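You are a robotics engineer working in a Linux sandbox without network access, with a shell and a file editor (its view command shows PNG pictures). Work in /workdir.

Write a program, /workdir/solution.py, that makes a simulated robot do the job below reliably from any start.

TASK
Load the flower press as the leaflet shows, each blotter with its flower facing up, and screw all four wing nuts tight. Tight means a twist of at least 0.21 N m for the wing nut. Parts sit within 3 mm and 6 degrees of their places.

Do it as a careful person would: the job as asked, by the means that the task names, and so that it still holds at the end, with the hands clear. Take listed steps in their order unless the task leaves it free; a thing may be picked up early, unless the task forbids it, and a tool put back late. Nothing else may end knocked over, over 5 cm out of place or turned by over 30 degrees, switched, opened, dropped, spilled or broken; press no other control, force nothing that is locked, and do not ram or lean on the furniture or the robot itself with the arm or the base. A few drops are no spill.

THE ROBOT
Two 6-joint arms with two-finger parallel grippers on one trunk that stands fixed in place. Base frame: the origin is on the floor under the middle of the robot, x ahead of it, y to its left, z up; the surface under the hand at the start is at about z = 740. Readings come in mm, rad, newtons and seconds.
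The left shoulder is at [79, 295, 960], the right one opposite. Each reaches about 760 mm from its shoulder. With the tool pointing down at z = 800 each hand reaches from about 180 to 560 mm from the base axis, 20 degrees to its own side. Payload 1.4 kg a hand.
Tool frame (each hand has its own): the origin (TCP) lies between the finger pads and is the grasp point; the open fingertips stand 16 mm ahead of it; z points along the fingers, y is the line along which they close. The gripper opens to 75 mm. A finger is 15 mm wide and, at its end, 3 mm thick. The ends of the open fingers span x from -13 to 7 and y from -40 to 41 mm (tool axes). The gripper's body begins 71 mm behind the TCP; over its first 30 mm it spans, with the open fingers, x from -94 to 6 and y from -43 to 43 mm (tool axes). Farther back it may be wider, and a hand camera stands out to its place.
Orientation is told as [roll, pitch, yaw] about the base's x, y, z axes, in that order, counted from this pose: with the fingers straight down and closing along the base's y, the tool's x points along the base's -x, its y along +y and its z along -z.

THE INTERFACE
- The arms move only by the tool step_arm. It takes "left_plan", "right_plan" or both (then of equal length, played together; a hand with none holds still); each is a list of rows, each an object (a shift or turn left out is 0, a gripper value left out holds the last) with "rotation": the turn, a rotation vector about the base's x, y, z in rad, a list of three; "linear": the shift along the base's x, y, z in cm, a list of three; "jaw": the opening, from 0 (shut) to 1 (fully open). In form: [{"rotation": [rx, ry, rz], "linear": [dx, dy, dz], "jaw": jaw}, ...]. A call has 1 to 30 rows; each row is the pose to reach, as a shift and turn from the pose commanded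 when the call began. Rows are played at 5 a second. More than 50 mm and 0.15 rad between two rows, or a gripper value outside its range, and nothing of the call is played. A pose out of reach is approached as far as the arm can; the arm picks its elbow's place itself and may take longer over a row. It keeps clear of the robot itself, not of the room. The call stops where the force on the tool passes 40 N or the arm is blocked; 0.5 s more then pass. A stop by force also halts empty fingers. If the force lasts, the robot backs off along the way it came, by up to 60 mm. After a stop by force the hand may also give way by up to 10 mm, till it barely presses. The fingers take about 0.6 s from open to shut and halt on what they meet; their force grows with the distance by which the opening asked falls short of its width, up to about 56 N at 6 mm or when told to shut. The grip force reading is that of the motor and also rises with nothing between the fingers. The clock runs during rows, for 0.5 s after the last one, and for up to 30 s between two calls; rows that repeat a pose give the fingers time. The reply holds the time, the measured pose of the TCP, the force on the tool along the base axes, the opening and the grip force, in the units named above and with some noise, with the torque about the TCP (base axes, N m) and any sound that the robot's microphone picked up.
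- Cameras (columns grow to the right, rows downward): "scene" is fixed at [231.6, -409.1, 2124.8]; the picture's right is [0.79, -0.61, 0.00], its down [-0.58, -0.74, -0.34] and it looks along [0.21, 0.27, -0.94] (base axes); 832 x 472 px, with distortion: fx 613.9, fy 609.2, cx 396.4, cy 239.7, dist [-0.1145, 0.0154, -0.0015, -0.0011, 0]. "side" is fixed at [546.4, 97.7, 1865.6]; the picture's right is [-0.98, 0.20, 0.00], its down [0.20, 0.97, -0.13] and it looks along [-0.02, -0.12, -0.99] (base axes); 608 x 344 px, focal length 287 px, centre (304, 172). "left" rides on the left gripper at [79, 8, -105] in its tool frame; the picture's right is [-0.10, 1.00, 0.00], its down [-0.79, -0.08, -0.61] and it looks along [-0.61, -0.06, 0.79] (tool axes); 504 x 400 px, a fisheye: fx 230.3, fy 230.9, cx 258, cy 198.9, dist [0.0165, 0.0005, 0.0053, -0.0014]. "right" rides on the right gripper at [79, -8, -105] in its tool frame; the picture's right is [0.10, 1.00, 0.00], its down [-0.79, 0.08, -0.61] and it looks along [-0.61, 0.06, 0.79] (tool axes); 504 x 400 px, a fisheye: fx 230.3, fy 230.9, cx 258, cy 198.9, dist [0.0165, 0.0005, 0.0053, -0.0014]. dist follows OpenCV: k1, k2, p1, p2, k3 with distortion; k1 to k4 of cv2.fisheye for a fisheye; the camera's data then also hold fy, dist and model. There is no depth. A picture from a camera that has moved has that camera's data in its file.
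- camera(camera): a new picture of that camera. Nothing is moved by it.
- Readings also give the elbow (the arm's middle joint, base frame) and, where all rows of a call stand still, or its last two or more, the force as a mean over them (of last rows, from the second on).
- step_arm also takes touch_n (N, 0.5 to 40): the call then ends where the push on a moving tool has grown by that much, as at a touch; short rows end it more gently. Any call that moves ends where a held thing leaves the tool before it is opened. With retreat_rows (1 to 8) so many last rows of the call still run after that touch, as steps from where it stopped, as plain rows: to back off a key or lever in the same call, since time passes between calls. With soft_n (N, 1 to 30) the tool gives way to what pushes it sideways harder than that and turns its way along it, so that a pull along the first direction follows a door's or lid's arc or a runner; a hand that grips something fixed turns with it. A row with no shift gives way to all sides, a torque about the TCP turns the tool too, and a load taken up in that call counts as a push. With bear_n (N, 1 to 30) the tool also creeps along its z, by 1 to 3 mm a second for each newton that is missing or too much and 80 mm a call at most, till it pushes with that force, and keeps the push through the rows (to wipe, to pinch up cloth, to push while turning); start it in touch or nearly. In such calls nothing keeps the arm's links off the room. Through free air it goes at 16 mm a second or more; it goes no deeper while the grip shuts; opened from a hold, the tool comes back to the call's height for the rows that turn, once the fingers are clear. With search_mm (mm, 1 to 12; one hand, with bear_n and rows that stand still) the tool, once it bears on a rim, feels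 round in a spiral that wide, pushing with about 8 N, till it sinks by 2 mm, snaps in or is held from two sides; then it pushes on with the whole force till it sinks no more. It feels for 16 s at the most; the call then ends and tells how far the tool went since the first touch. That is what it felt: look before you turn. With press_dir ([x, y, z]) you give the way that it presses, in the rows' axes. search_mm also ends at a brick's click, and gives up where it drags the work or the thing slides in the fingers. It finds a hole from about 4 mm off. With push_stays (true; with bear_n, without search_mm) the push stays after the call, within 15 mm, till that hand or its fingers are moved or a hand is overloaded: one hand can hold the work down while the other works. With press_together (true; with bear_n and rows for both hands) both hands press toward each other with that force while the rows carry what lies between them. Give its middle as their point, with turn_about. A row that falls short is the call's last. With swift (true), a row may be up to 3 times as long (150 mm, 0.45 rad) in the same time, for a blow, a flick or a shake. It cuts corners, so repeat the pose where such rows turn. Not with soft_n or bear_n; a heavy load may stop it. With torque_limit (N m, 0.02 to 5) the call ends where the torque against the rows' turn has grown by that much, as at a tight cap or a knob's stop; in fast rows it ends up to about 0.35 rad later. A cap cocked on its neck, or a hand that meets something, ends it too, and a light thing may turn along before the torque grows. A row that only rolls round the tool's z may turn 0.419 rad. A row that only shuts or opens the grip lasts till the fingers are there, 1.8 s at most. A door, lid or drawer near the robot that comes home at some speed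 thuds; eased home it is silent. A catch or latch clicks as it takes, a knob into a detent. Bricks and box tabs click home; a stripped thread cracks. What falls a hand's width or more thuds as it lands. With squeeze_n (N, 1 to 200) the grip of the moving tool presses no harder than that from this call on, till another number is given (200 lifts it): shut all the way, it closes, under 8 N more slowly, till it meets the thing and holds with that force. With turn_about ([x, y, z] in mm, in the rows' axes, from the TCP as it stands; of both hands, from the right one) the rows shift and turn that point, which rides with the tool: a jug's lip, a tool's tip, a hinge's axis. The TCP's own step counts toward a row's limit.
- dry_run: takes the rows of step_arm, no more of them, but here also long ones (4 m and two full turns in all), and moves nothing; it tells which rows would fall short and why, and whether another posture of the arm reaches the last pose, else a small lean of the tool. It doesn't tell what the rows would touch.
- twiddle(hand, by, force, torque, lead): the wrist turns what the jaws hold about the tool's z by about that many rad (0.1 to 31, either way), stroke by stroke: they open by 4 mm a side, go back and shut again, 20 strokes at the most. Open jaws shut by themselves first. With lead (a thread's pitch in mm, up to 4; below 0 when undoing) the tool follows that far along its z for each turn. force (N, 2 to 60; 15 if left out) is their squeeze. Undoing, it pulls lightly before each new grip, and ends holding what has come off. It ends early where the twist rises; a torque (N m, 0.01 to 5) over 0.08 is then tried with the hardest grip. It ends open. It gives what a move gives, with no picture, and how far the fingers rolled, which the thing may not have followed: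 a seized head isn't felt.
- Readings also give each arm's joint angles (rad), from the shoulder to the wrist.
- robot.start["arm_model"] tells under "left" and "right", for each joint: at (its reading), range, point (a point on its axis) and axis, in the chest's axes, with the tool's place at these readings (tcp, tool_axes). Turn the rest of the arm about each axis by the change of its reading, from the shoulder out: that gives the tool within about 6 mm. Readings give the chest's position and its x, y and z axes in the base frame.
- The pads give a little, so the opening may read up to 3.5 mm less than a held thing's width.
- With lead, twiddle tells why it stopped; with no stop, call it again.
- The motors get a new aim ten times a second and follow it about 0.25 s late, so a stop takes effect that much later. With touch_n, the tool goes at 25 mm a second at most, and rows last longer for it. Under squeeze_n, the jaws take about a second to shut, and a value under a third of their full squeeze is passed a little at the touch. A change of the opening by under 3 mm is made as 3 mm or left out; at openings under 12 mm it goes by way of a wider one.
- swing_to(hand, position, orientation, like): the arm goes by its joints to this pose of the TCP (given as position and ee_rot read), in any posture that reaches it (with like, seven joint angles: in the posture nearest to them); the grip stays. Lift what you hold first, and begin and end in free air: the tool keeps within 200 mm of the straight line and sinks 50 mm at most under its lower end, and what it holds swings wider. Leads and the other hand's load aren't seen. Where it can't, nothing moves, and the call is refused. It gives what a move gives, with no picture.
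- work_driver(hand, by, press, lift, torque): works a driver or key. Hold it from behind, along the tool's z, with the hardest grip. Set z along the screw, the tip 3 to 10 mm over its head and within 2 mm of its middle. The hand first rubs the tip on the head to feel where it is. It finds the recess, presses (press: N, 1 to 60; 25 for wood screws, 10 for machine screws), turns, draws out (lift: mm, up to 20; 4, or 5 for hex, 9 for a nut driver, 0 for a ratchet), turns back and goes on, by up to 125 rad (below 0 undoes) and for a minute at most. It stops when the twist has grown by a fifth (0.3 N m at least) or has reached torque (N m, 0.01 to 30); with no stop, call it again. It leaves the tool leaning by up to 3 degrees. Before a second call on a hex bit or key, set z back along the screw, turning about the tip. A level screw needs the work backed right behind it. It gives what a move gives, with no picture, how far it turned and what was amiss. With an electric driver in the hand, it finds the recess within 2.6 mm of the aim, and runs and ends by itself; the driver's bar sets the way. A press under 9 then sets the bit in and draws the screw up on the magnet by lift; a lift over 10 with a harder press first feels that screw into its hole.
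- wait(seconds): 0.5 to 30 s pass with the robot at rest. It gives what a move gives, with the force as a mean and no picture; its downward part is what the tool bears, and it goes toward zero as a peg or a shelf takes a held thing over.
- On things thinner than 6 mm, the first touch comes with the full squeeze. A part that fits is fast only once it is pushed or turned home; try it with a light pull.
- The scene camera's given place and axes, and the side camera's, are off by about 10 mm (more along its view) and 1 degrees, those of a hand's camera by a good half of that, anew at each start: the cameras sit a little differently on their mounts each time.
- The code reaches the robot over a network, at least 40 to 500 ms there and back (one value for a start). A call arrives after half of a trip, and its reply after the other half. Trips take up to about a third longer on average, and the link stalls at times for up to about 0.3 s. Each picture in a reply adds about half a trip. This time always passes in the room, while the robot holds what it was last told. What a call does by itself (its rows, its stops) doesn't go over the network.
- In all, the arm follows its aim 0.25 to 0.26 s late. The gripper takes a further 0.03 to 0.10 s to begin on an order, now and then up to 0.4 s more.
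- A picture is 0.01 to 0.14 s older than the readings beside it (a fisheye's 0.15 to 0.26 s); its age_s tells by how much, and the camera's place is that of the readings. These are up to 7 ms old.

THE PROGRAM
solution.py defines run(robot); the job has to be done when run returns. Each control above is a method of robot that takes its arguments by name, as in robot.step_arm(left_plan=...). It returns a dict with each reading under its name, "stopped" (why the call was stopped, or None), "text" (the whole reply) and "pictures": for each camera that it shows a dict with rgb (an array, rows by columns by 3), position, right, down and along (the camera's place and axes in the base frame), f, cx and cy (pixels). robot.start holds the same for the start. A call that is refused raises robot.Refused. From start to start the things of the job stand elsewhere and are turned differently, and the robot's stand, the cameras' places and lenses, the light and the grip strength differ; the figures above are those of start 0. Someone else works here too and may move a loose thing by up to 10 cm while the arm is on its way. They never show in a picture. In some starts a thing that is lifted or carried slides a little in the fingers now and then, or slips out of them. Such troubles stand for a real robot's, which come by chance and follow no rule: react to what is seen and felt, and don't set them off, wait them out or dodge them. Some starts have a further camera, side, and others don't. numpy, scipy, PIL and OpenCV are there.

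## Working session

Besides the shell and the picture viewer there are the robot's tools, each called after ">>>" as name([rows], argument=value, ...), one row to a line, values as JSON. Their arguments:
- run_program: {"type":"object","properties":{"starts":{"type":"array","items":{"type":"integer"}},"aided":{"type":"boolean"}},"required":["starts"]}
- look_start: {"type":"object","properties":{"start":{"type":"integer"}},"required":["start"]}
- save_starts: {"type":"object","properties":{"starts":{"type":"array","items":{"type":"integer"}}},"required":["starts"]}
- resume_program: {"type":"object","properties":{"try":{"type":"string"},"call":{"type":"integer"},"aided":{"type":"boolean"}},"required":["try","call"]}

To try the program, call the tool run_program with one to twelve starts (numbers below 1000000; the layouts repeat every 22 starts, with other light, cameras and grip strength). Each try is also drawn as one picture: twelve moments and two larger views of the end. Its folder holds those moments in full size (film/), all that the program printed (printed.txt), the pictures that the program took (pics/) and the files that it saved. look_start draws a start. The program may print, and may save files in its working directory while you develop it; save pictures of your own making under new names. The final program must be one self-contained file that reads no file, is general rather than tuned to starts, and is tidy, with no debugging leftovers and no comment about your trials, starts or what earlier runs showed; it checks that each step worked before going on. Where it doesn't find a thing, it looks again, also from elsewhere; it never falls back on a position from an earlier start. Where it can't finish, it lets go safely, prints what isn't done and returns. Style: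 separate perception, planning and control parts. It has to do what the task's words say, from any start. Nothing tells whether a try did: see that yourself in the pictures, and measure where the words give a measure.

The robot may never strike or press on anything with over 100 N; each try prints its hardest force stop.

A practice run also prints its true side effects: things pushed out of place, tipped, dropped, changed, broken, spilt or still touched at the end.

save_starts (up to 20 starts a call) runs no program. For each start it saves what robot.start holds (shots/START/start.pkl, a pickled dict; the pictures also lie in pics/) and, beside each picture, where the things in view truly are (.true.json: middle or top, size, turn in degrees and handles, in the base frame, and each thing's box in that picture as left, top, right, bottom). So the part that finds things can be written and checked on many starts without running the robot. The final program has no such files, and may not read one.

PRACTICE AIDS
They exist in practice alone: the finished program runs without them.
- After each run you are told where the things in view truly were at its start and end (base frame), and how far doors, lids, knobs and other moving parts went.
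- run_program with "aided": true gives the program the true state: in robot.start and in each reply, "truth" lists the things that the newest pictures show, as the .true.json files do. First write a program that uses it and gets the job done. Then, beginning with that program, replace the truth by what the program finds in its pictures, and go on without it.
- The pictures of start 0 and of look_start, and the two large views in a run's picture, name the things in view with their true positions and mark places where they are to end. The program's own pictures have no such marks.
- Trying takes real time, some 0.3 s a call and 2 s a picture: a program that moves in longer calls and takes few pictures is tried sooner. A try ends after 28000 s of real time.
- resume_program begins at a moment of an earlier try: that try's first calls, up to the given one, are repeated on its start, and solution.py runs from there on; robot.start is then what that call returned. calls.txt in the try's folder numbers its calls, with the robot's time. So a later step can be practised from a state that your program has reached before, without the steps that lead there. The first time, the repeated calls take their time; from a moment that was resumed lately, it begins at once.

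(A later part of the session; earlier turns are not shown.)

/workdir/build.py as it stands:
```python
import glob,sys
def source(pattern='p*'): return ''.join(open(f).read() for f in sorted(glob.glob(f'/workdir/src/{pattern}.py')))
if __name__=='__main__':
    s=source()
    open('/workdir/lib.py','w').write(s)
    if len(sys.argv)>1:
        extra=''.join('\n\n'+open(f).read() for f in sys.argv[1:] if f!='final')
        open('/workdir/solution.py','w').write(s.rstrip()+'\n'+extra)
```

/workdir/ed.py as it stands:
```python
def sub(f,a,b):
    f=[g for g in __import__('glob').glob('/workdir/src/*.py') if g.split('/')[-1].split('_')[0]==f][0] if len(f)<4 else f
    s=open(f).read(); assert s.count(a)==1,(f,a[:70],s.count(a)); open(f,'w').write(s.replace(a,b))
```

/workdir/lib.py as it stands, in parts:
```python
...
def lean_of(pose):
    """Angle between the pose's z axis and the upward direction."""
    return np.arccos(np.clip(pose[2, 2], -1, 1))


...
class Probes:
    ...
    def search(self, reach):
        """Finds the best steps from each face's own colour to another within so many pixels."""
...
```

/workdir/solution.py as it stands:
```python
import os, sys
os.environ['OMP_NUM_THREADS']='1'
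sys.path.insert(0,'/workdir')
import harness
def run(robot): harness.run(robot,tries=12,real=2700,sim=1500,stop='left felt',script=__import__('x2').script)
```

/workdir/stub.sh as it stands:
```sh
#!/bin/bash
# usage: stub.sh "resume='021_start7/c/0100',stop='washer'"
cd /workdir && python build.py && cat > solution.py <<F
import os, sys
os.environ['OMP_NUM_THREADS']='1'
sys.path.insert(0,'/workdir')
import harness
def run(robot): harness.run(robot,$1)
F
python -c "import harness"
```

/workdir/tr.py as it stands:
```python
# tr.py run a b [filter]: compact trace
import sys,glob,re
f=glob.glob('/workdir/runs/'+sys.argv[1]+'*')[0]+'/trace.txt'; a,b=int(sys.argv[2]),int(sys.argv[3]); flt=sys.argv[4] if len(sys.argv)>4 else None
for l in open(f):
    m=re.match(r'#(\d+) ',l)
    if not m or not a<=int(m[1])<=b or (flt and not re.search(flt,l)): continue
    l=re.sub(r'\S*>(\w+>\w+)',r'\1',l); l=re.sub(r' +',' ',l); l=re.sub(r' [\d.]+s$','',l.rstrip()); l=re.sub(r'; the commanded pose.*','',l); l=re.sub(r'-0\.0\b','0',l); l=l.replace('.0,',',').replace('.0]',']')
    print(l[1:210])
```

>>> run_program(starts=[88,89,90,91,92,97,98,99,104,105,107,109], aided=true)

```text
start 88: the program ran to its end; ended at 315 s after 148 calls; force stops 0; side effects: none; picture: runs/034_start88/film.png
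truly, at the start (base frame, mm): press base middle [537.0, 3.0, 774.0], turned -89.0 degrees; felt pad middle [538.0, 443.0, 756.0], turned -90.0 degrees; pink flower blotter middle [538.0, -331.0, 755.0], turned -90.0 degrees; felt pad middle [538.0, 377.0, 756.0], turned -90.0 degrees; yellow flower blotter middle [538.0, -265.0, 755.0], turned -90.0 degrees; press board middle [538.0, 179.0, 759.0], turned -90.0 degrees; felt pad middle [538.0, 311.0, 756.0], turned -90.0 degrees; blue flower blotter middle [538.0, -463.0, 755.0], turned -90.0 degrees; felt pad middle [538.0, 245.0, 756.0], turned -90.0 degrees; purple flower blotter middle [538.0, -397.0, 755.0], turned -90.0 degrees; press board middle [538.0, -199.0, 759.0], turned -90.0 degrees; brass washer middle [518.0, 124.0, 754.0], turned -90.0 degrees; brass washer middle [558.0, 124.0, 754.0], turned -90.0 degrees; brass washer middle [518.0, -144.0, 754.0], turned -90.0 degrees; brass washer middle [558.0, -144.0, 754.0], turned -90.0 degrees; wing nut middle [478.0, 124.0, 753.0], turned -90.0 degrees
truly, at the end (base frame, mm): press base middle [334.0, 3.0, 774.0], turned -89.0 degrees; felt pad middle [538.0, 443.0, 756.0], turned -90.0 degrees; pink flower blotter middle [538.0, -332.0, 755.0], turned -90.0 degrees; felt pad middle [538.0, 377.0, 756.0], turned -90.0 degrees; yellow flower blotter middle [538.0, -266.0, 755.0], turned -90.0 degrees; press board middle [538.0, 179.0, 759.0], turned -90.0 degrees; felt pad middle [538.0, 311.0, 756.0], turned -90.0 degrees; blue flower blotter middle [538.0, -464.0, 755.0], turned -90.0 degrees; felt pad middle [538.0, 245.0, 756.0], turned -90.0 degrees; purple flower blotter middle [538.0, -398.0, 755.0], turned -90.0 degrees; press board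 middle [538.0, -200.0, 759.0], turned -90.0 degrees; brass washer middle [518.0, 124.0, 754.0], turned -90.0 degrees; brass washer middle [558.0, 124.0, 754.0], turned -90.0 degrees; brass washer middle [518.0, -145.0, 754.0], turned -90.0 degrees; brass washer middle [558.0, -145.0, 754.0], turned -90.0 degrees; wing nut middle [478.0, 124.0, 753.0], turned -90.0 degrees
While trying to right nuts: the right hand stopped in row 1 (right hand): the held thing left the tool.
stopped on purpose
calls 148 clock 315 real 408

start 89: the program ran to its end; ended at 230 s after 106 calls; force stops 0; side effects: none; picture: runs/034_start89/film.png
truly, at the start (base frame, mm): press base middle [545.0, -73.0, 774.0], turned -90.0 degrees; felt pad middle [488.0, 393.0, 756.0], turned -90.0 degrees; pink flower blotter middle [493.0, -382.0, 755.0], turned -90.0 degrees; felt pad middle [488.0, 327.0, 756.0], turned -90.0 degrees; yellow flower blotter middle [492.0, -316.0, 755.0], turned -90.0 degrees; press board middle [488.0, 129.0, 759.0], turned -90.0 degrees; felt pad middle [488.0, 261.0, 756.0], turned -90.0 degrees; blue flower blotter middle [494.0, -514.0, 755.0], turned -90.0 degrees; felt pad middle [488.0, 195.0, 756.0], turned -90.0 degrees; purple flower blotter middle [493.0, -448.0, 755.0], turned -90.0 degrees; press board middle [492.0, -250.0, 759.0], turned -90.0 degrees; brass washer middle [468.0, 74.0, 754.0], turned -90.0 degrees; brass washer middle [508.0, 74.0, 754.0], turned -90.0 degrees; brass washer middle [472.0, -195.0, 754.0], turned -90.0 degrees; brass washer middle [512.0, -195.0, 754.0], turned -90.0 degrees; wing nut middle [428.0, 74.0, 753.0], turned -90.0 degrees
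truly, at the end (base frame, mm): press base middle [335.0, -48.0, 774.0], turned -91.0 degrees; felt pad middle [488.0, 393.0, 756.0], turned -90.0 degrees; pink flower blotter middle [493.0, -382.0, 755.0], turned -90.0 degrees; felt pad middle [488.0, 327.0, 756.0], turned -90.0 degrees; yellow flower blotter middle [492.0, -316.0, 755.0], turned -90.0 degrees; press board middle [488.0, 129.0, 759.0], turned -90.0 degrees; felt pad middle [488.0, 261.0, 756.0], turned -90.0 degrees; blue flower blotter middle [494.0, -514.0, 755.0], turned -90.0 degrees; felt pad middle [488.0, 195.0, 756.0], turned -90.0 degrees; purple flower blotter middle [493.0, -448.0, 755.0], turned -90.0 degrees; press board middle [492.0, -250.0, 759.0], turned -90.0 degrees; brass washer middle [468.0, 74.0, 754.0], turned -90.0 degrees; brass washer middle [508.0, 74.0, 754.0], turned -90.0 degrees; brass washer middle [472.0, -195.0, 754.0], turned -90.0 degrees; brass washer middle [512.0, -195.0, 754.0], turned -90.0 degrees; wing nut middle [428.0, 74.0, 753.0], turned -90.0 degrees
stopped on purpose
calls 106 clock 229 real 297

start 90: the program ran to its end; ended at 514 s after 246 calls; force stops 0; side effects: none; picture: runs/034_start90/film.png
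truly, at the start (base frame, mm): press base middle [537.0, -55.0, 774.0], turned -93.0 degrees; felt pad middle [538.0, 393.0, 756.0], turned -90.0 degrees; pink flower blotter middle [543.0, -381.0, 755.0], turned -84.0 degrees; felt pad middle [538.0, 327.0, 756.0], turned -90.0 degrees; yellow flower blotter middle [536.0, -316.0, 755.0], turned -84.0 degrees; press board middle [538.0, 129.0, 759.0], turned -90.0 degrees; felt pad middle [538.0, 261.0, 756.0], turned -90.0 degrees; blue flower blotter middle [558.0, -513.0, 755.0], turned -84.0 degrees; felt pad middle [538.0, 195.0, 756.0], turned -90.0 degrees; purple flower blotter middle [551.0, -447.0, 755.0], turned -84.0 degrees; press board middle [528.0, -250.0, 759.0], turned -84.0 degrees; brass washer middle [518.0, 74.0, 754.0], turned -90.0 degrees; brass washer middle [558.0, 74.0, 754.0], turned -90.0 degrees; brass washer middle [502.0, -198.0, 754.0], turned -84.0 degrees; brass washer middle [542.0, -193.0, 754.0], turned -84.0 degrees; wing nut middle [478.0, 74.0, 753.0], turned -90.0 degrees
truly, at the end (base frame, mm): press base middle [334.0, -6.0, 774.0], turned -90.0 degrees; felt pad middle [538.0, 393.0, 756.0], turned -90.0 degrees; pink flower blotter middle [543.0, -381.0, 755.0], turned -84.0 degrees; felt pad middle [538.0, 327.0, 756.0], turned -90.0 degrees; yellow flower blotter middle [536.0, -316.0, 755.0], turned -84.0 degrees; press board middle [538.0, 129.0, 759.0], turned -90.0 degrees; felt pad middle [538.0, 261.0, 756.0], turned -90.0 degrees; blue flower blotter middle [558.0, -513.0, 755.0], turned -84.0 degrees; felt pad middle [538.0, 195.0, 756.0], turned -90.0 degrees; purple flower blotter middle [551.0, -447.0, 755.0], turned -84.0 degrees; press board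 middle [528.0, -250.0, 759.0], turned -84.0 degrees; brass washer middle [518.0, 74.0, 754.0], turned -90.0 degrees; brass washer middle [558.0, 74.0, 754.0], turned -90.0 degrees; brass washer middle [502.0, -198.0, 754.0], turned -84.0 degrees; brass washer middle [542.0, -193.0, 754.0], turned -84.0 degrees; wing nut middle [478.0, 74.0, 753.0], turned -90.0 degrees
While trying to right nuts: the nut isn't where it should be.
While trying to right nuts: the nut isn't where it should be.
While trying to right nuts: the nut isn't where it should be.
stopped on purpose
calls 246 clock 514 real 628

start 91: the program ran to its end; ended at 332 s after 163 calls; force stops 0; side effects: none; picture: runs/034_start91/film.png
truly, at the start (base frame, mm): press base middle [542.0, 46.0, 774.0], turned -88.0 degrees; felt pad middle [488.0, 493.0, 756.0], turned -90.0 degrees; pink flower blotter middle [513.0, -282.0, 755.0], turned -95.0 degrees; felt pad middle [488.0, 427.0, 756.0], turned -90.0 degrees; yellow flower blotter middle [519.0, -216.0, 755.0], turned -95.0 degrees; press board middle [579.0, 234.0, 754.0], turned 92.0 degrees; felt pad middle [488.0, 361.0, 756.0], turned -90.0 degrees; blue flower blotter middle [500.0, -413.0, 755.0], turned -95.0 degrees; felt pad middle [488.0, 295.0, 756.0], turned -90.0 degrees; purple flower blotter middle [506.0, -348.0, 755.0], turned -95.0 degrees; press board middle [525.0, -150.0, 759.0], turned -95.0 degrees; brass washer middle [468.0, 174.0, 754.0], turned -90.0 degrees; brass washer middle [508.0, 174.0, 754.0], turned -90.0 degrees; brass washer middle [510.0, -94.0, 754.0], turned -95.0 degrees; brass washer middle [550.0, -98.0, 754.0], turned -95.0 degrees; wing nut middle [428.0, 174.0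, 753.0], turned -90.0 degrees
truly, at the end (base frame, mm): press base middle [340.0, 3.0, 774.0], turned -88.0 degrees; felt pad middle [488.0, 493.0, 756.0], turned -90.0 degrees; pink flower blotter middle [513.0, -282.0, 755.0], turned -95.0 degrees; felt pad middle [488.0, 427.0, 756.0], turned -90.0 degrees; yellow flower blotter middle [519.0, -216.0, 755.0], turned -95.0 degrees; press board middle [579.0, 234.0, 754.0], turned 92.0 degrees; felt pad middle [488.0, 361.0, 756.0], turned -90.0 degrees; blue flower blotter middle [500.0, -413.0, 755.0], turned -95.0 degrees; felt pad middle [488.0, 295.0, 756.0], turned -90.0 degrees; purple flower blotter middle [506.0, -347.0, 755.0], turned -95.0 degrees; press board middle [525.0, -150.0, 759.0], turned -95.0 degrees; brass washer middle [468.0, 174.0, 754.0], turned -90.0 degrees; brass washer middle [508.0, 174.0, 754.0], turned -90.0 degrees; brass washer middle [510.0, -94.0, 754.0], turned -95.0 degrees; brass washer middle [550.0, -97.0, 754.0], turned -95.0 degrees; wing nut middle [428.0, 174.0, 753.0], turned -90.0 degrees
stopped on purpose
calls 163 clock 331 real 443

start 92: the program ran to its end; ended at 479 s after 221 calls; force stops 0; side effects: none; picture: runs/034_start92/film.png
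truly, at the start (base frame, mm): press base middle [537.0, -7.0, 774.0], turned -82.0 degrees; felt pad middle [488.0, 444.0, 756.0], turned -90.0 degrees; pink flower blotter middle [488.0, -331.0, 755.0], turned -90.0 degrees; felt pad middle [488.0, 378.0, 756.0], turned -90.0 degrees; yellow flower blotter middle [488.0, -265.0, 755.0], turned -90.0 degrees; press board middle [488.0, 180.0, 759.0], turned -90.0 degrees; felt pad middle [488.0, 312.0, 756.0], turned -90.0 degrees; blue flower blotter middle [488.0, -463.0, 755.0], turned -90.0 degrees; felt pad middle [488.0, 246.0, 756.0], turned -90.0 degrees; purple flower blotter middle [488.0, -397.0, 755.0], turned -90.0 degrees; press board middle [488.0, -199.0, 759.0], turned -90.0 degrees; brass washer middle [468.0, 125.0, 754.0], turned -90.0 degrees; brass washer middle [508.0, 125.0, 754.0], turned -90.0 degrees; brass washer middle [468.0, -144.0, 754.0], turned -90.0 degrees; brass washer middle [508.0, -144.0, 754.0], turned -90.0 degrees; wing nut middle [540.0, 113.0, 751.0], turned 127.0 degrees
truly, at the end (base frame, mm): press base middle [329.0, 2.0, 774.0], turned -91.0 degrees; felt pad middle [488.0, 443.0, 756.0], turned -90.0 degrees; pink flower blotter middle [488.0, -331.0, 755.0], turned -90.0 degrees; felt pad middle [488.0, 377.0, 756.0], turned -90.0 degrees; yellow flower blotter middle [488.0, -265.0, 755.0], turned -90.0 degrees; press board middle [488.0, 179.0, 759.0], turned -90.0 degrees; felt pad middle [488.0, 311.0, 756.0], turned -90.0 degrees; blue flower blotter middle [488.0, -463.0, 755.0], turned -90.0 degrees; felt pad middle [488.0, 245.0, 756.0], turned -90.0 degrees; purple flower blotter middle [488.0, -397.0, 755.0], turned -90.0 degrees; press board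 middle [488.0, -199.0, 759.0], turned -90.0 degrees; brass washer middle [468.0, 125.0, 754.0], turned -90.0 degrees; brass washer middle [508.0, 124.0, 754.0], turned -90.0 degrees; brass washer middle [468.0, -144.0, 754.0], turned -90.0 degrees; brass washer middle [508.0, -144.0, 754.0], turned -90.0 degrees; wing nut middle [341.0, 168.0, 748.0], turned 90.0 degrees
stopped on purpose
calls 221 clock 478 real 598

start 97: the program ran to its end; ended at 189 s after 87 calls; force stops 0; side effects: none; picture: runs/034_start97/film.png
truly, at the start (base frame, mm): press base middle [537.0, -66.0, 774.0], turned -88.0 degrees; felt pad middle [538.0, 393.0, 756.0], turned -90.0 degrees; pink flower blotter middle [546.0, -380.0, 755.0], turned -88.0 degrees; felt pad middle [538.0, 327.0, 756.0], turned -90.0 degrees; yellow flower blotter middle [544.0, -314.0, 755.0], turned -88.0 degrees; press board middle [538.0, 129.0, 759.0], turned -90.0 degrees; felt pad middle [538.0, 261.0, 756.0], turned -90.0 degrees; blue flower blotter middle [550.0, -512.0, 755.0], turned -88.0 degrees; felt pad middle [538.0, 195.0, 756.0], turned -90.0 degrees; purple flower blotter middle [548.0, -446.0, 755.0], turned -88.0 degrees; press board middle [543.0, -248.0, 759.0], turned -88.0 degrees; brass washer middle [518.0, 74.0, 754.0], turned -90.0 degrees; brass washer middle [558.0, 74.0, 754.0], turned -90.0 degrees; brass washer middle [521.0, -194.0, 754.0], turned -88.0 degrees; brass washer middle [561.0, -193.0, 754.0], turned -88.0 degrees; wing nut middle [478.0, 74.0, 753.0], turned -90.0 degrees
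truly, at the end (base frame, mm): press base middle [328.0, -2.0, 774.0], turned -92.0 degrees; felt pad middle [538.0, 393.0, 756.0], turned -90.0 degrees; pink flower blotter middle [546.0, -380.0, 755.0], turned -88.0 degrees; felt pad middle [538.0, 327.0, 756.0], turned -90.0 degrees; yellow flower blotter middle [544.0, -314.0, 755.0], turned -88.0 degrees; press board middle [538.0, 129.0, 759.0], turned -90.0 degrees; felt pad middle [538.0, 261.0, 756.0], turned -90.0 degrees; blue flower blotter middle [550.0, -512.0, 755.0], turned -88.0 degrees; felt pad middle [538.0, 195.0, 756.0], turned -90.0 degrees; purple flower blotter middle [548.0, -446.0, 755.0], turned -88.0 degrees; press board middle [543.0, -248.0, 759.0], turned -88.0 degrees; brass washer middle [518.0, 75.0, 754.0], turned -90.0 degrees; brass washer middle [558.0, 74.0, 754.0], turned -90.0 degrees; brass washer middle [521.0, -194.0, 754.0], turned -88.0 degrees; brass washer middle [561.0, -193.0, 754.0], turned -88.0 degrees; wing nut middle [478.0, 75.0, 753.0], turned -90.0 degrees
stopped on purpose
calls 87 clock 188 real 230

start 98: the program ran to its end; ended at 224 s after 112 calls; force stops 0; side effects: none; picture: runs/034_start98/film.png
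truly, at the start (base frame, mm): press base middle [550.0, 90.0, 774.0], turned -90.0 degrees; felt pad middle [538.0, 543.0, 756.0], turned -90.0 degrees; pink flower blotter middle [540.0, -222.0, 755.0], turned -88.0 degrees; felt pad middle [538.0, 477.0, 756.0], turned -90.0 degrees; yellow flower blotter middle [538.0, -156.0, 755.0], turned -88.0 degrees; press board middle [538.0, 279.0, 759.0], turned -90.0 degrees; felt pad middle [538.0, 411.0, 756.0], turned -90.0 degrees; blue flower blotter middle [545.0, -353.0, 755.0], turned -88.0 degrees; felt pad middle [538.0, 345.0, 756.0], turned -90.0 degrees; purple flower blotter middle [543.0, -288.0, 755.0], turned -88.0 degrees; press board middle [536.0, -90.0, 759.0], turned -88.0 degrees; brass washer middle [518.0, 224.0, 754.0], turned -90.0 degrees; brass washer middle [558.0, 224.0, 754.0], turned -90.0 degrees; brass washer middle [514.0, -35.0, 754.0], turned -88.0 degrees; brass washer middle [554.0, -34.0, 754.0], turned -88.0 degrees; wing nut middle [478.0, 224.0, 753.0], turned -90.0 degrees
truly, at the end (base frame, mm): press base middle [332.0, 4.0, 774.0], turned -89.0 degrees; felt pad middle [538.0, 543.0, 756.0], turned -90.0 degrees; pink flower blotter middle [540.0, -222.0, 755.0], turned -88.0 degrees; felt pad middle [538.0, 477.0, 756.0], turned -90.0 degrees; yellow flower blotter middle [538.0, -156.0, 755.0], turned -88.0 degrees; press board middle [538.0, 279.0, 759.0], turned -90.0 degrees; felt pad middle [538.0, 411.0, 756.0], turned -90.0 degrees; blue flower blotter middle [545.0, -353.0, 755.0], turned -88.0 degrees; felt pad middle [538.0, 345.0, 756.0], turned -90.0 degrees; purple flower blotter middle [543.0, -288.0, 755.0], turned -88.0 degrees; press board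 middle [536.0, -90.0, 759.0], turned -88.0 degrees; brass washer middle [518.0, 224.0, 754.0], turned -90.0 degrees; brass washer middle [558.0, 224.0, 754.0], turned -90.0 degrees; brass washer middle [514.0, -35.0, 754.0], turned -88.0 degrees; brass washer middle [554.0, -34.0, 754.0], turned -88.0 degrees; wing nut middle [478.0, 225.0, 753.0], turned -90.0 degrees
stopped on purpose
calls 112 clock 223 real 284

start 99: the program ran to its end; ended at 923 s after 390 calls; force stops 0; side effects: none; picture: runs/034_start99/film.png
truly, at the start (base frame, mm): press base middle [476.0, 141.0, 774.0], turned -91.0 degrees; felt pad middle [438.0, 593.0, 756.0], turned -90.0 degrees; pink flower blotter middle [438.0, -181.0, 755.0], turned -90.0 degrees; felt pad middle [438.0, 527.0, 756.0], turned -90.0 degrees; yellow flower blotter middle [438.0, -116.0, 755.0], turned -90.0 degrees; press board middle [438.0, 329.0, 759.0], turned -90.0 degrees; felt pad middle [438.0, 461.0, 756.0], turned -90.0 degrees; blue flower blotter middle [438.0, -314.0, 755.0], turned -90.0 degrees; felt pad middle [438.0, 395.0, 756.0], turned -90.0 degrees; purple flower blotter middle [438.0, -247.0, 755.0], turned -90.0 degrees; press board middle [438.0, -50.0, 759.0], turned -90.0 degrees; brass washer middle [418.0, 274.0, 754.0], turned -90.0 degrees; brass washer middle [458.0, 274.0, 754.0], turned -90.0 degrees; brass washer middle [418.0, 5.0, 754.0], turned -90.0 degrees; brass washer middle [458.0, 5.0, 754.0], turned -90.0 degrees; wing nut middle [340.0, 324.0, 746.0], turned -85.0 degrees
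truly, at the end (base frame, mm): press base middle [322.0, 125.0, 774.0], turned -90.0 degrees; felt pad middle [438.0, 593.0, 756.0], turned -90.0 degrees; pink flower blotter middle [438.0, -182.0, 755.0], turned -90.0 degrees; felt pad middle [438.0, 527.0, 756.0], turned -90.0 degrees; yellow flower blotter middle [438.0, -116.0, 755.0], turned -90.0 degrees; press board middle [438.0, 329.0, 759.0], turned -90.0 degrees; felt pad middle [438.0, 461.0, 756.0], turned -90.0 degrees; blue flower blotter middle [438.0, -314.0, 755.0], turned -90.0 degrees; felt pad middle [438.0, 395.0, 756.0], turned -90.0 degrees; purple flower blotter middle [438.0, -248.0, 755.0], turned -90.0 degrees; press board middle [438.0, -50.0, 759.0], turned -90.0 degrees; brass washer middle [418.0, 274.0, 754.0], turned -90.0 degrees; brass washer middle [459.0, 274.0, 754.0], turned -90.0 degrees; brass washer middle [418.0, 5.0, 754.0], turned -90.0 degrees; brass washer middle [458.0, 5.0, 754.0], turned -90.0 degrees; wing nut middle [294.0, 336.0, 748.0], turned 46.0 degrees
While trying to right nuts: the fingers didn't get hold of the nut.
stopped on purpose
calls 390 clock 922 real 1109

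start 104: the program ran to its end; ended at 317 s after 148 calls; force stops 0; side effects: none; picture: runs/034_start104/film.png
truly, at the start (base frame, mm): press base middle [532.0, -8.0, 774.0], turned -90.0 degrees; felt pad middle [538.0, 443.0, 756.0], turned -90.0 degrees; pink flower blotter middle [522.0, -323.0, 755.0], turned -88.0 degrees; felt pad middle [538.0, 377.0, 756.0], turned -90.0 degrees; yellow flower blotter middle [519.0, -257.0, 755.0], turned -88.0 degrees; press board middle [538.0, 179.0, 759.0], turned -90.0 degrees; felt pad middle [538.0, 311.0, 756.0], turned -90.0 degrees; blue flower blotter middle [526.0, -455.0, 755.0], turned -88.0 degrees; felt pad middle [538.0, 245.0, 756.0], turned -90.0 degrees; purple flower blotter middle [524.0, -389.0, 755.0], turned -88.0 degrees; press board middle [517.0, -191.0, 759.0], turned -88.0 degrees; brass washer middle [518.0, 124.0, 754.0], turned -90.0 degrees; brass washer middle [558.0, 124.0, 754.0], turned -90.0 degrees; brass washer middle [495.0, -137.0, 754.0], turned -88.0 degrees; brass washer middle [535.0, -135.0, 754.0], turned -88.0 degrees; wing nut middle [478.0, 124.0, 753.0], turned -90.0 degrees
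truly, at the end (base frame, mm): press base middle [332.0, 3.0, 774.0], turned -89.0 degrees; felt pad middle [538.0, 444.0, 756.0], turned -90.0 degrees; pink flower blotter middle [522.0, -323.0, 755.0], turned -88.0 degrees; felt pad middle [538.0, 378.0, 756.0], turned -90.0 degrees; yellow flower blotter middle [519.0, -257.0, 755.0], turned -88.0 degrees; press board middle [538.0, 180.0, 759.0], turned -90.0 degrees; felt pad middle [538.0, 312.0, 756.0], turned -90.0 degrees; blue flower blotter middle [526.0, -455.0, 755.0], turned -88.0 degrees; felt pad middle [538.0, 246.0, 756.0], turned -90.0 degrees; purple flower blotter middle [524.0, -389.0, 755.0], turned -88.0 degrees; press board middle [517.0, -191.0, 759.0], turned -88.0 degrees; brass washer middle [518.0, 125.0, 754.0], turned -90.0 degrees; brass washer middle [558.0, 125.0, 754.0], turned -90.0 degrees; brass washer middle [495.0, -137.0, 754.0], turned -88.0 degrees; brass washer middle [535.0, -135.0, 754.0], turned -88.0 degrees; wing nut middle [478.0, 125.0, 753.0], turned -90.0 degrees
stopped on purpose
calls 148 clock 317 real 402

start 105: the program ran to its end; ended at 259 s after 119 calls; force stops 0; side effects: none; picture: runs/034_start105/film.png
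truly, at the start (base frame, mm): press base middle [449.0, 139.0, 774.0], turned -93.0 degrees; felt pad middle [438.0, 593.0, 756.0], turned -90.0 degrees; pink flower blotter middle [408.0, -179.0, 755.0], turned -90.0 degrees; felt pad middle [438.0, 527.0, 756.0], turned -90.0 degrees; yellow flower blotter middle [408.0, -113.0, 755.0], turned -90.0 degrees; press board middle [438.0, 329.0, 759.0], turned -90.0 degrees; felt pad middle [438.0, 461.0, 756.0], turned -90.0 degrees; blue flower blotter middle [408.0, -311.0, 755.0], turned -90.0 degrees; felt pad middle [438.0, 395.0, 756.0], turned -90.0 degrees; purple flower blotter middle [408.0, -245.0, 755.0], turned -90.0 degrees; press board middle [408.0, -47.0, 759.0], turned -90.0 degrees; brass washer middle [418.0, 274.0, 754.0], turned -90.0 degrees; brass washer middle [458.0, 274.0, 754.0], turned -90.0 degrees; brass washer middle [387.0, 8.0, 754.0], turned -90.0 degrees; brass washer middle [427.0, 8.0, 754.0], turned -90.0 degrees; wing nut middle [378.0, 274.0, 753.0], turned -90.0 degrees
truly, at the end (base frame, mm): press base middle [326.0, 128.0, 774.0], turned -90.0 degrees; felt pad middle [438.0, 593.0, 756.0], turned -90.0 degrees; pink flower blotter middle [408.0, -179.0, 755.0], turned -90.0 degrees; felt pad middle [438.0, 527.0, 756.0], turned -90.0 degrees; yellow flower blotter middle [408.0, -113.0, 755.0], turned -90.0 degrees; press board middle [438.0, 329.0, 759.0], turned -90.0 degrees; felt pad middle [438.0, 461.0, 756.0], turned -90.0 degrees; blue flower blotter middle [408.0, -311.0, 755.0], turned -90.0 degrees; felt pad middle [438.0, 395.0, 756.0], turned -90.0 degrees; purple flower blotter middle [408.0, -245.0, 755.0], turned -90.0 degrees; press board middle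 [408.0, -47.0, 759.0], turned -90.0 degrees; brass washer middle [418.0, 274.0, 754.0], turned -90.0 degrees; brass washer middle [458.0, 274.0, 754.0], turned -90.0 degrees; brass washer middle [387.0, 8.0, 754.0], turned -90.0 degrees; brass washer middle [427.0, 8.0, 754.0], turned -90.0 degrees; wing nut middle [378.0, 274.0, 753.0], turned -90.0 degrees
stopped on purpose
calls 119 clock 258 real 373

start 107: the program ran to its end; ended at 214 s after 114 calls; force stops 0; side effects: none; picture: runs/034_start107/film.png
truly, at the start (base frame, mm): press base middle [550.0, 140.0, 774.0], turned -90.0 degrees; felt pad middle [538.0, 593.0, 756.0], turned -90.0 degrees; pink flower blotter middle [526.0, -172.0, 755.0], turned -93.0 degrees; felt pad middle [538.0, 527.0, 756.0], turned -90.0 degrees; yellow flower blotter middle [529.0, -106.0, 755.0], turned -93.0 degrees; press board middle [538.0, 329.0, 759.0], turned -90.0 degrees; felt pad middle [538.0, 461.0, 756.0], turned -90.0 degrees; blue flower blotter middle [518.0, -304.0, 755.0], turned -93.0 degrees; felt pad middle [538.0, 395.0, 756.0], turned -90.0 degrees; purple flower blotter middle [522.0, -238.0, 755.0], turned -93.0 degrees; press board middle [533.0, -40.0, 759.0], turned -93.0 degrees; brass washer middle [518.0, 274.0, 754.0], turned -90.0 degrees; brass washer middle [558.0, 274.0, 754.0], turned -90.0 degrees; brass washer middle [516.0, 16.0, 754.0], turned -93.0 degrees; brass washer middle [556.0, 14.0, 754.0], turned -93.0 degrees; wing nut middle [478.0, 274.0, 753.0], turned -90.0 degrees
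truly, at the end (base frame, mm): press base middle [324.0, 3.0, 774.0], turned -89.0 degrees; felt pad middle [538.0, 594.0, 756.0], turned -90.0 degrees; pink flower blotter middle [526.0, -172.0, 755.0], turned -93.0 degrees; felt pad middle [538.0, 528.0, 756.0], turned -90.0 degrees; yellow flower blotter middle [529.0, -106.0, 755.0], turned -93.0 degrees; press board middle [538.0, 330.0, 759.0], turned -90.0 degrees; felt pad middle [538.0, 462.0, 756.0], turned -90.0 degrees; blue flower blotter middle [518.0, -304.0, 755.0], turned -93.0 degrees; felt pad middle [538.0, 396.0, 756.0], turned -90.0 degrees; purple flower blotter middle [522.0, -238.0, 755.0], turned -93.0 degrees; press board middle [533.0, -40.0, 759.0], turned -93.0 degrees; brass washer middle [518.0, 275.0, 754.0], turned -90.0 degrees; brass washer middle [558.0, 275.0, 754.0], turned -90.0 degrees; brass washer middle [516.0, 16.0, 754.0], turned -93.0 degrees; brass washer middle [556.0, 14.0, 754.0], turned -93.0 degrees; wing nut middle [478.0, 275.0, 753.0], turned -90.0 degrees
stopped on purpose
calls 114 clock 214 real 292

start 109: the program ran to its end; ended at 257 s after 123 calls; force stops 0; side effects: none; picture: runs/034_start109/film.png
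truly, at the start (base frame, mm): press base middle [544.0, 142.0, 774.0], turned -98.0 degrees; felt pad middle [538.0, 593.0, 756.0], turned -90.0 degrees; pink flower blotter middle [538.0, -181.0, 755.0], turned -90.0 degrees; felt pad middle [538.0, 527.0, 756.0], turned -90.0 degrees; yellow flower blotter middle [538.0, -115.0, 755.0], turned -90.0 degrees; press board middle [538.0, 329.0, 759.0], turned -90.0 degrees; felt pad middle [538.0, 461.0, 756.0], turned -90.0 degrees; blue flower blotter middle [538.0, -313.0, 755.0], turned -90.0 degrees; felt pad middle [538.0, 395.0, 756.0], turned -90.0 degrees; purple flower blotter middle [538.0, -247.0, 755.0], turned -90.0 degrees; press board middle [538.0, -49.0, 759.0], turned -90.0 degrees; brass washer middle [518.0, 274.0, 754.0], turned -90.0 degrees; brass washer middle [558.0, 274.0, 754.0], turned -90.0 degrees; brass washer middle [518.0, 6.0, 754.0], turned -90.0 degrees; brass washer middle [558.0, 6.0, 754.0], turned -90.0 degrees; wing nut middle [478.0, 274.0, 753.0], turned -90.0 degrees
truly, at the end (base frame, mm): press base middle [343.0, -8.0, 774.0], turned -90.0 degrees; felt pad middle [538.0, 593.0, 756.0], turned -90.0 degrees; pink flower blotter middle [538.0, -181.0, 755.0], turned -90.0 degrees; felt pad middle [538.0, 527.0, 756.0], turned -90.0 degrees; yellow flower blotter middle [538.0, -115.0, 755.0], turned -90.0 degrees; press board middle [538.0, 329.0, 759.0], turned -90.0 degrees; felt pad middle [538.0, 461.0, 756.0], turned -90.0 degrees; blue flower blotter middle [538.0, -313.0, 755.0], turned -90.0 degrees; felt pad middle [538.0, 395.0, 756.0], turned -90.0 degrees; purple flower blotter middle [538.0, -247.0, 755.0], turned -90.0 degrees; press board middle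 [539.0, -54.0, 759.0], turned -95.0 degrees; brass washer middle [518.0, 274.0, 754.0], turned -90.0 degrees; brass washer middle [558.0, 274.0, 754.0], turned -90.0 degrees; brass washer middle [518.0, 6.0, 754.0], turned -90.0 degrees; brass washer middle [558.0, 6.0, 754.0], turned -90.0 degrees; wing nut middle [478.0, 274.0, 753.0], turned -90.0 degrees
stopped on purpose
calls 123 clock 256 real 358
```

```bash
cd /workdir; for s in 88 90 92 99 104 109; do echo "== $s"; python tr.py 034_start$s 0 9999 'PICK|PUT|PUSH|SETBACK|INSPECT|!!' | sed -E 's/ along0//; s/slack/s/; s/ width[0-9.]+//; s/ ahead-?[0-9]+//; s/ sup.*//' | cut -c1-130; done; grep -l "leant\|out of reach\|short by" runs/034*/trace.txt
```

```text
== 88
61 INSPECT nut [631.7,-125.2,746.7] lean85 roll22
61 PICK nut [632,-125,747] lean85 R pitch0.72 lift3.1 firm0.58 s13 head0.35 gr
69 mv r 2 [626.5,-120.4,758.1] w17.0 F [1,0,-1] T-0.03 pick>set_opening !! stopped in row 1 (right hand): the held thing left the 
70 SETBACK the right hand stopped in row 1 (right hand): the held thing left the tool pick>set_opening
79 INSPECT nut [632.3,-121,746.9] lean87 roll22
79 PICK nut [632,-121,747] lean87 R pitch0.54 lift0.0 firm1.00 s13 head0.53 HUB
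94 PUT nut [379.4,-243.2,746.9] lean117 roll8 pitch0.70 yaw-0.00 tilt-0.46 low740.0 tips744.2
102 INSPECT nut [378.5,-244.5,746.6] lean91 roll17
102 PICK nut [378,-244,747] lean91 R pitch0.01 lift0.0 firm0.99 s13 head0.49 HUB
116 PUT nut [305.3,-225.3,746.3] lean118 roll5 pitch0.17 yaw-0.26 tilt-0.45 low740.2 tips744.5
125 INSPECT nut [303.2,-223.3,745.4] lean123 roll-1
125 PICK nut [303,-223,745] lean123 R pitch-0.60 lift6.2 firm0.74 s13 head1.34 gr
140 PUT nut [366.3,-179.7,750] lean33 roll0 pitch0.98 yaw-0.00 tilt0.00 low739.8 tips741.3
148 INSPECT nut [357.5,-180,748] lean1 roll-0
== 90
66 INSPECT nut [629.5,81.3,746.5] lean91 roll-1
73 INSPECT nut [616.8,-173.6,746.5] lean92 roll-0
73 PICK nut [630,82,746] lean91 L pitch0.72 lift3.8 firm1.00 s13 head0.02 gr
79 SETBACK the nut isn't where it should be _set_aside>pick
90 INSPECT nut [629.4,82.2,746.4] lean90 roll-0
90 PICK nut [629,82,746] lean90 L pitch0.72 lift3.7 firm1.00 s13 head0.01 gr
95 SETBACK the nut isn't where it should be _set_aside>pick
106 INSPECT nut [629.1,82,746.5] lean91 roll-1
106 PUSH nut [629,82,747] [17,17,0] [749, 749, 749, 744, 740]
119 INSPECT nut [638.6,82.3,745.7] lean124 roll-2
119 PICK nut [639,82,746] lean124 L pitch0.72 lift6.7 firm0.69 s13 head0.07 gr
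133 PUT nut [319.3,180.3,746] lean121 roll0 pitch0.72 yaw0.53 tilt0.00 low740.5 tips739.9
141 INSPECT nut [318.5,181.5,745.4] lean124 roll0
141 PICK nut [319,182,745] lean124 L pitch-0.51 lift6.2 firm0.86 s13 head0.56 gr
155 PUT nut [304.5,210.5,746] lean122 roll0 pitch-0.43 yaw0.00 tilt-0.00 low740.5 tips741.6
163 INSPECT nut [305.5,209.7,745.4] lean123 roll-0
163 PICK nut [306,210,745] lean123 L pitch-0.60 lift6.2 firm0.91 s13 head-0.02 gr
177 PUT nut [352.5,193.9,749.6] lean33 roll1 pitch0.99 yaw0.00 tilt-0.00 low739.4 tips741.4
185 INSPECT nut [345.4,193.9,748] lean1 roll-1
185 PICK nut [617,-173,747] lean90 R pitch0.54 lift0.0 firm0.99 s13 head-0.32 HUB
191 SETBACK the nut isn't where it should be _set_aside>pick
202 INSPECT nut [615.9,-73.5,745.5] lean122 roll-0
202 PICK nut [616,-74,745] lean122 R pitch0.54 lift0.0 firm1.00 s13 head0.26 HUB
216 PUT nut [350.4,-286.2,746.2] lean114 roll5 pitch0.56 yaw0.00 tilt-0.46 low740.4 tips745.9
224 INSPECT nut [350.3,-284.3,745.4] lean123 roll-2
224 PICK nut [350,-284,745] lean123 R pitch-0.60 lift6.2 firm0.76 s13 head1.55 gr
238 PUT nut [366.5,-315.3,750.2] lean34 roll1 pitch0.98 yaw0.00 tilt0.00 low740.0 tips742.2
246 INSPECT nut [352.7,-311.6,748] lean1 roll1
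== 92
78 INSPECT nut [542.8,112.5,751.3] lean92 roll1
84 INSPECT nut [583.7,191.6,746.7] lean90 roll19
84 PICK nut [543,113,751] lean93 L pitch0.45 lift0.0 firm0.97 s13 head-0.91 HUB
98 PUT nut [274.5,194.2,746] lean116 roll1 pitch0.40 yaw-0.78 tilt-0.46 low740.2 tips744.0
107 INSPECT nut [272.1,196.9,745.4] lean123 roll-2
107 PICK nut [272,197,745] lean123 L pitch-0.60 lift6.2 firm0.71 s13 head0.76 gr
121 PUT nut [350.7,166.1,748.5] lean33 roll-0 pitch0.99 yaw0.01 tilt0.00 low738.4 tips741.1
129 INSPECT nut [342.3,167,748] lean0 roll0
129 PICK nut [582,192,747] lean90 L pitch0.28 lift0.0 firm1.00 s13 head0.02 HUB
143 PUT nut [276.1,241.4,745.1] lean113 roll-2 pitch0.63 yaw-1.04 tilt-0.45 low739.2 tips744.0
152 INSPECT nut [273.1,240.4,746.4] lean91 roll3
152 PICK nut [273,240,746] lean91 L pitch0.01 lift0.0 firm0.98 s13 head-1.02 HUB
168 PUT nut [306.8,224.7,746] lean117 roll2 pitch0.17 yaw-0.26 tilt-0.45 low740.3 tips745.7
177 INSPECT nut [301.8,224.9,746.6] lean91 roll19
177 PICK nut [302,225,747] lean91 L pitch0.01 lift0.0 firm0.99 s13 head-0.26 HUB
191 PUT nut [334.4,329.7,745.8] lean116 roll1 pitch0.33 yaw0.00 tilt-0.45 low740.1 tips745.3
199 INSPECT nut [331.7,330,745.5] lean125 roll-2
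199 PICK nut [332,330,745] lean125 L pitch-0.60 lift6.3 firm0.68 s13 head1.62 gr
213 PUT nut [350,255.7,749] lean35 roll-1 pitch0.98 yaw0.26 tilt-0.00 low738.8 tips741.5
221 INSPECT nut [340.5,254.6,748] lean1 roll1
== 99
52 INSPECT nut [518.8,41.6,746.3] lean92 roll-1
52 PICK nut [519,42,746] lean92 R pitch0.72 lift5.1 firm1.00 s13 head1.58 gr
68 PUT nut [229.3,-89.9,750.4] lean13 roll1 pitch-0.60 yaw-0.00 tilt-0.00 low741.2 tips744.1
80 INSPECT nut [234.5,-92.4,748] lean1 roll1
104 INSPECT nut [519.5,273,751.4] lean90 roll2
110 INSPECT nut [348.3,320.8,745.5] lean123 roll1
116 INSPECT nut [374.1,5.4,751.4] lean93 roll-2
116 PICK nut [520,273,752] lean90 L pitch0.01 lift0.0 firm1.00 s13 head1.24 HUB
128 SETBACK the fingers didn't get hold of the nut _set_aside>pick
137 INSPECT nut [517.2,274.6,751.4] lean92 roll-1
137 PICK nut [517,275,751] lean92 L pitch0.45 lift0.0 firm0.97 s13 head1.06 HUB
151 PUT nut [291,345.1,749.8] lean114 roll-22 pitch0.10 yaw0.26 tilt0.45 low739.9 tips750.1
160 INSPECT nut [288.4,348,746.6] lean94 roll-17
160 PICK nut [288,348,747] lean94 L pitch-0.16 lift0.0 firm0.95 s13 head0.38 HUB
174 PUT nut [259.3,359.8,746.6] lean117 roll-9 pitch0.01 yaw0.53 tilt0.45 low739.4 tips746.8
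183 INSPECT nut [257.4,359,745.4] lean123 roll0
183 PICK nut [257,359,745] lean123 L pitch-0.51 lift6.1 firm0.87 s13 head-1.08 gr
197 PUT nut [229,419.8,746.3] lean122 roll-0 pitch-0.42 yaw-0.00 tilt-0.00 low740.8 tips741.0
203 INSPECT nut [229.9,420,745.4] lean123 roll0
203 PICK nut [230,420,745] lean123 L pitch-0.51 lift6.1 firm0.88 s13 head0.01 gr
217 PUT nut [231.5,390.8,745.5] lean123 roll-1 pitch-0.42 yaw0.26 tilt-0.00 low739.8 tips740.5
221 INSPECT nut [232.4,390.1,745.4] lean123 roll-1
221 PICK nut [232,390,745] lean123 L pitch-0.51 lift6.2 firm0.83 s13 head0.25 gr
235 PUT nut [290.4,345.9,746] lean122 roll0 pitch-0.43 yaw-1.31 tilt0.00 low740.5 tips741.0
245 INSPECT nut [290.9,345.3,745.5] lean124 roll1
245 PICK nut [291,345,745] lean124 L pitch-0.51 lift6.2 firm0.82 s13 head-1.32 gr
260 PUT nut [291.3,346.1,746] lean121 roll-0 pitch-0.43 yaw1.58 tilt-0.01 low740.5 tips740.5
269 INSPECT nut [291.9,347.2,745.4] lean123 roll-1
269 PICK nut [292,347,745] lean123 L pitch-0.60 lift6.2 firm0.81 s13 head1.60 gr
284 PUT nut [304.3,-30.3,750.2] lean35 roll0 pitch0.98 yaw-0.79 tilt-0.00 low740.0 tips742.1
293 INSPECT nut [300.7,-22.4,748.1] lean1 roll-1
293 PICK nut [348,320,746] lean124 L pitch0.01 lift3.9 firm1.00 s13 head0.07 gr
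309 PUT nut [291.1,375.2,747.2] lean121 roll1 pitch-0.07 yaw1.57 tilt0.00 low741.5 tips739.8
318 INSPECT nut [290.9,375.1,745.4] lean122 roll-0
318 PICK nut [291,375,745] lean122 L pitch-0.60 lift6.2 firm0.98 s13 head-1.56 gr
333 PUT nut [305.5,329.3,749.6] lean34 roll-1 pitch0.98 yaw-0.78 tilt-0.00 low739.3 tips741.4
342 INSPECT nut [302.4,332.4,748] lean2 roll-1
342 PICK nut [374,6,751] lean93 R pitch0.01 lift0.0 firm0.99 s13 head1.53 HUB
358 PUT nut [304.4,-254.8,747.3] lean116 roll-3 pitch0.08 yaw-0.01 tilt0.45 low741.6 tips748.1
367 INSPECT nut [300.8,-255.1,745.4] lean123 roll0
367 PICK nut [301,-255,745] lean123 R pitch-0.60 lift6.3 firm0.92 s13 head-1.53 gr
382 PUT nut [305,-87.9,749] lean35 roll-1 pitch0.99 yaw0.79 tilt0.00 low738.8 tips742.5
390 INSPECT nut [299.6,-96.3,748] lean2 roll2
== 104
62 INSPECT nut [607,106.7,751.7] lean88 roll20
62 PUSH nut [607,107,752] [0,12,0] [749, 749, 749, 749]
75 INSPECT nut [608.8,110.5,751.4] lean88 roll4
75 PUSH nut [609,111,751] [-5,11,0] [749, 749, 749, 745]
88 INSPECT nut [608.4,110.1,751.6] lean90 roll18
88 PUSH nut [608,110,752] [-5,11,0] [749, 749, 747, 745]
101 INSPECT nut [605,114.6,750.4] lean122 roll2
101 PICK nut [605,115,750] lean122 L pitch-0.60 lift3.2 firm0.51 s13 head-2.31 HUB
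117 PUT nut [304.4,225,749.4] lean118 roll1 pitch-0.46 yaw0.00 tilt0.45 low743.7 tips748.5
125 INSPECT nut [303.5,222.6,745.4] lean122 roll0
125 PICK nut [304,223,745] lean122 L pitch-0.60 lift6.2 firm0.94 s13 head-1.55 gr
140 PUT nut [351.4,209.8,750.1] lean33 roll0 pitch0.99 yaw0.00 tilt-0.00 low739.9 tips742.8
148 INSPECT nut [343,210.2,748] lean1 roll0
== 109
65 INSPECT nut [438.7,-79.1,746.4] lean89 roll1
65 PUSH nut [439,-79,746] [-12,0,0] [765, 749, 749, 749]
78 INSPECT nut [438.8,-78.5,746.4] lean89 roll1
78 PICK nut [439,-79,746] lean89 R pitch0.01 lift3.4 firm0.31 s13 head1.52 HUB
93 PUT nut [333.7,-224.6,746] lean115 roll2 pitch0.01 yaw-0.01 tilt0.45 low740.2 tips752.2
101 INSPECT nut [331.2,-226.4,745.3] lean121 roll1
101 PICK nut [331,-226,745] lean121 R pitch-0.60 lift6.2 firm0.77 s13 head-1.53 gr
115 PUT nut [380.2,-210.1,750] lean37 roll-1 pitch0.98 yaw0.00 tilt-0.00 low739.7 tips742.1
123 INSPECT nut [371.8,-211.7,748] lean1 roll-0
```

```bash
cd /workdir && PYTHONPATH=. python - <<'E'
from ed import sub
sub('p4','TIPPING_LEAN, WINGS_DOWN_LEAN = 0.68, 1.85','TIPPING_LEAN, WINGS_DOWN_LEAN = 0.72, 1.85')
sub('p4','''        if self.by_hub != (lean_of(self.body.pose) > WINGS_DOWN_LEAN):
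            return 1.5 - left if left < 1 else 0.0
        return -0.2 if left < 1 or self.by_hub else -0.5
''','''        rights = left < TIPPING_LEAN - 0.1
        if self.by_hub != (lean_of(self.body.pose) > WINGS_DOWN_LEAN):
            return 0.9 * rights
        return -0.2 if rights or self.by_hub else -0.5
''')
sub('p4','(0.0, -0.45, 0.45)','(0.0, -0.55, 0.55)')
E
cat > tq.py <<'E'
import sys,glob,re
for r in sys.argv[1:]:
    f=glob.glob('/workdir/runs/'+r+'*')[0]+'/trace.txt'; out=[];on=False
    for l in open(f):
        if ' STEP ' in l:
            on='tighten' in l
            if on: out.append('\n'+l.split()[0]+' '+re.sub(r' the| nut| t=.*','',l.split('STEP ')[1].strip()).replace('tighten','T').replace(' far',' f').replace(' near',' n').replace(' left','l').replace(' right','r')+':')
        elif on and 'SETBACK' in l: out.append(' <'+l.split('SETBACK')[1].split('_persist')[0].strip()[:30]+'>')
        elif on and ' mv ' in l:
            T=re.search(r' T(-?[\d.]+)',l)[1]; w=re.search(r' w([\d.]+)',l)[1]; Fz=re.search(r'F \[.*?,.*?,(.*?)\]',l)[1]
            if '_turn_until' in l: out.append(' %d'%round(float(T)*100))
            elif 'tighten>set_opening' in l and float(w)<20: out.append(' [w%s]'%w)
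            elif 'tighten>shift' in l and int(Fz)>6: out.append(' P%s'%Fz)
    print('==',r,''.join(out))
E
python tq.py 028_start44 028_start46 028_start47 028_start49
```

```text
== 028_start44 
== 028_start46 
#1321 T fl: [w11.7] 6 8 8 11 10 11 4 0 -3 1 18 18 P11 20 23 25 27 28 32 36 37
#1362 T nl: [w11.5] 4 6 1 8 9 1 3 7 14 9 11 3 2 -6 7 15 20 P16 24 23 25 26 30 32 32 40
#1408 T fr: [w11.7] 6 7 10 8 6 7 -2 6 14 17 P12 18 23 20 26 28 32 26 33 32 35 28 40 37
#1456 T nr: [w11.7] 3 4 1 1 2 6 7 3 1 8 6 2 -1 3 8 16 12 16 17 P16 21 20 25 27 35 25 36 44
#1502 reT fl: [w11.5] 15 10 2 0 8 27 P13 40 38
#1526 reT nl: [w11.5] 16 9 -2 0 7 27 P18 37
#1547 reT fr: [w11.7] 11 7 6 -1 9 25 P11 38 41
#1572 reT nr: [w11.7] 10 3 -1 0 19 33 P16 44
== 028_start47 
#974 T fl: [w11.5] 17 14 P12 4 5 1 31 32 38
#1001 T nl: [w11.5] 13 10 14 13 14 11 5 7 3 23 P18 21 21 29 24 27 31 29 33 40
#1041 T fr: [w11.9] 5 9 12 13 7 11 1 2 8 17 15 P10 16 23 25 24 28 26 29 31 29 36 36
#1087 T nr: [w11.5] 9 10 11 9 12 15 18 P14 21 15 6 1 5 20 18 25 24 26 29 33 34 38
#1128 reT fl: [w11.5] 20 P13 17 11 4 -2 17 40 39
#1154 reT nl: [w11.9] 17 10 3 2 19 33 P18 44
#1175 reT fr: [w11.5] 12 4 4 12 33 P11 33 38
#1198 reT nr: [w11.9] 20 P17 11 1 1 31 39
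== 028_start49 
#871 T fl: [w11.7] 8 12 9 17 10 5 1 4 15 18 P14 23 25 27 27 30 41
#907 T nl: [w11.7] 6 11 18 18 P17 3 5 1 10 21 24 24 22 26 25 31 [w11.7] 15 9 3 1 8 28 P20 34
#964 T fr: [w11.7] 12 9 9 14 12 7 1 9 16 20 P11 22 23 24 24 25 31 30 31 25 34 39
#1009 T nr: [w11.7] 9 12 14 15 11 9 8 0 12 27 P15 17 19 24 25 28 28 31 33 37
#1048 reT fl: [w11.7] 19 10 8 5 12 20 P13 38 30 34 40
#1076 reT nl: [w11.7] 15 10 4 1 13 25 P17 34 36
#1100 reT fr: [w11.7] 18 5 5 6 24 P10 38 21 40 40
#1127 reT nr: [w11.7] 14 13 5 0 22 P15 39 44
```

```bash
cd /workdir && rm -f STOP; ./stub.sh "real=9000,sim=4800"; df -h /workdir | tail -1; du -sh runs
```

```text
/dev/vda        252G  7.8G   74G  10% /
6.0G	runs
```

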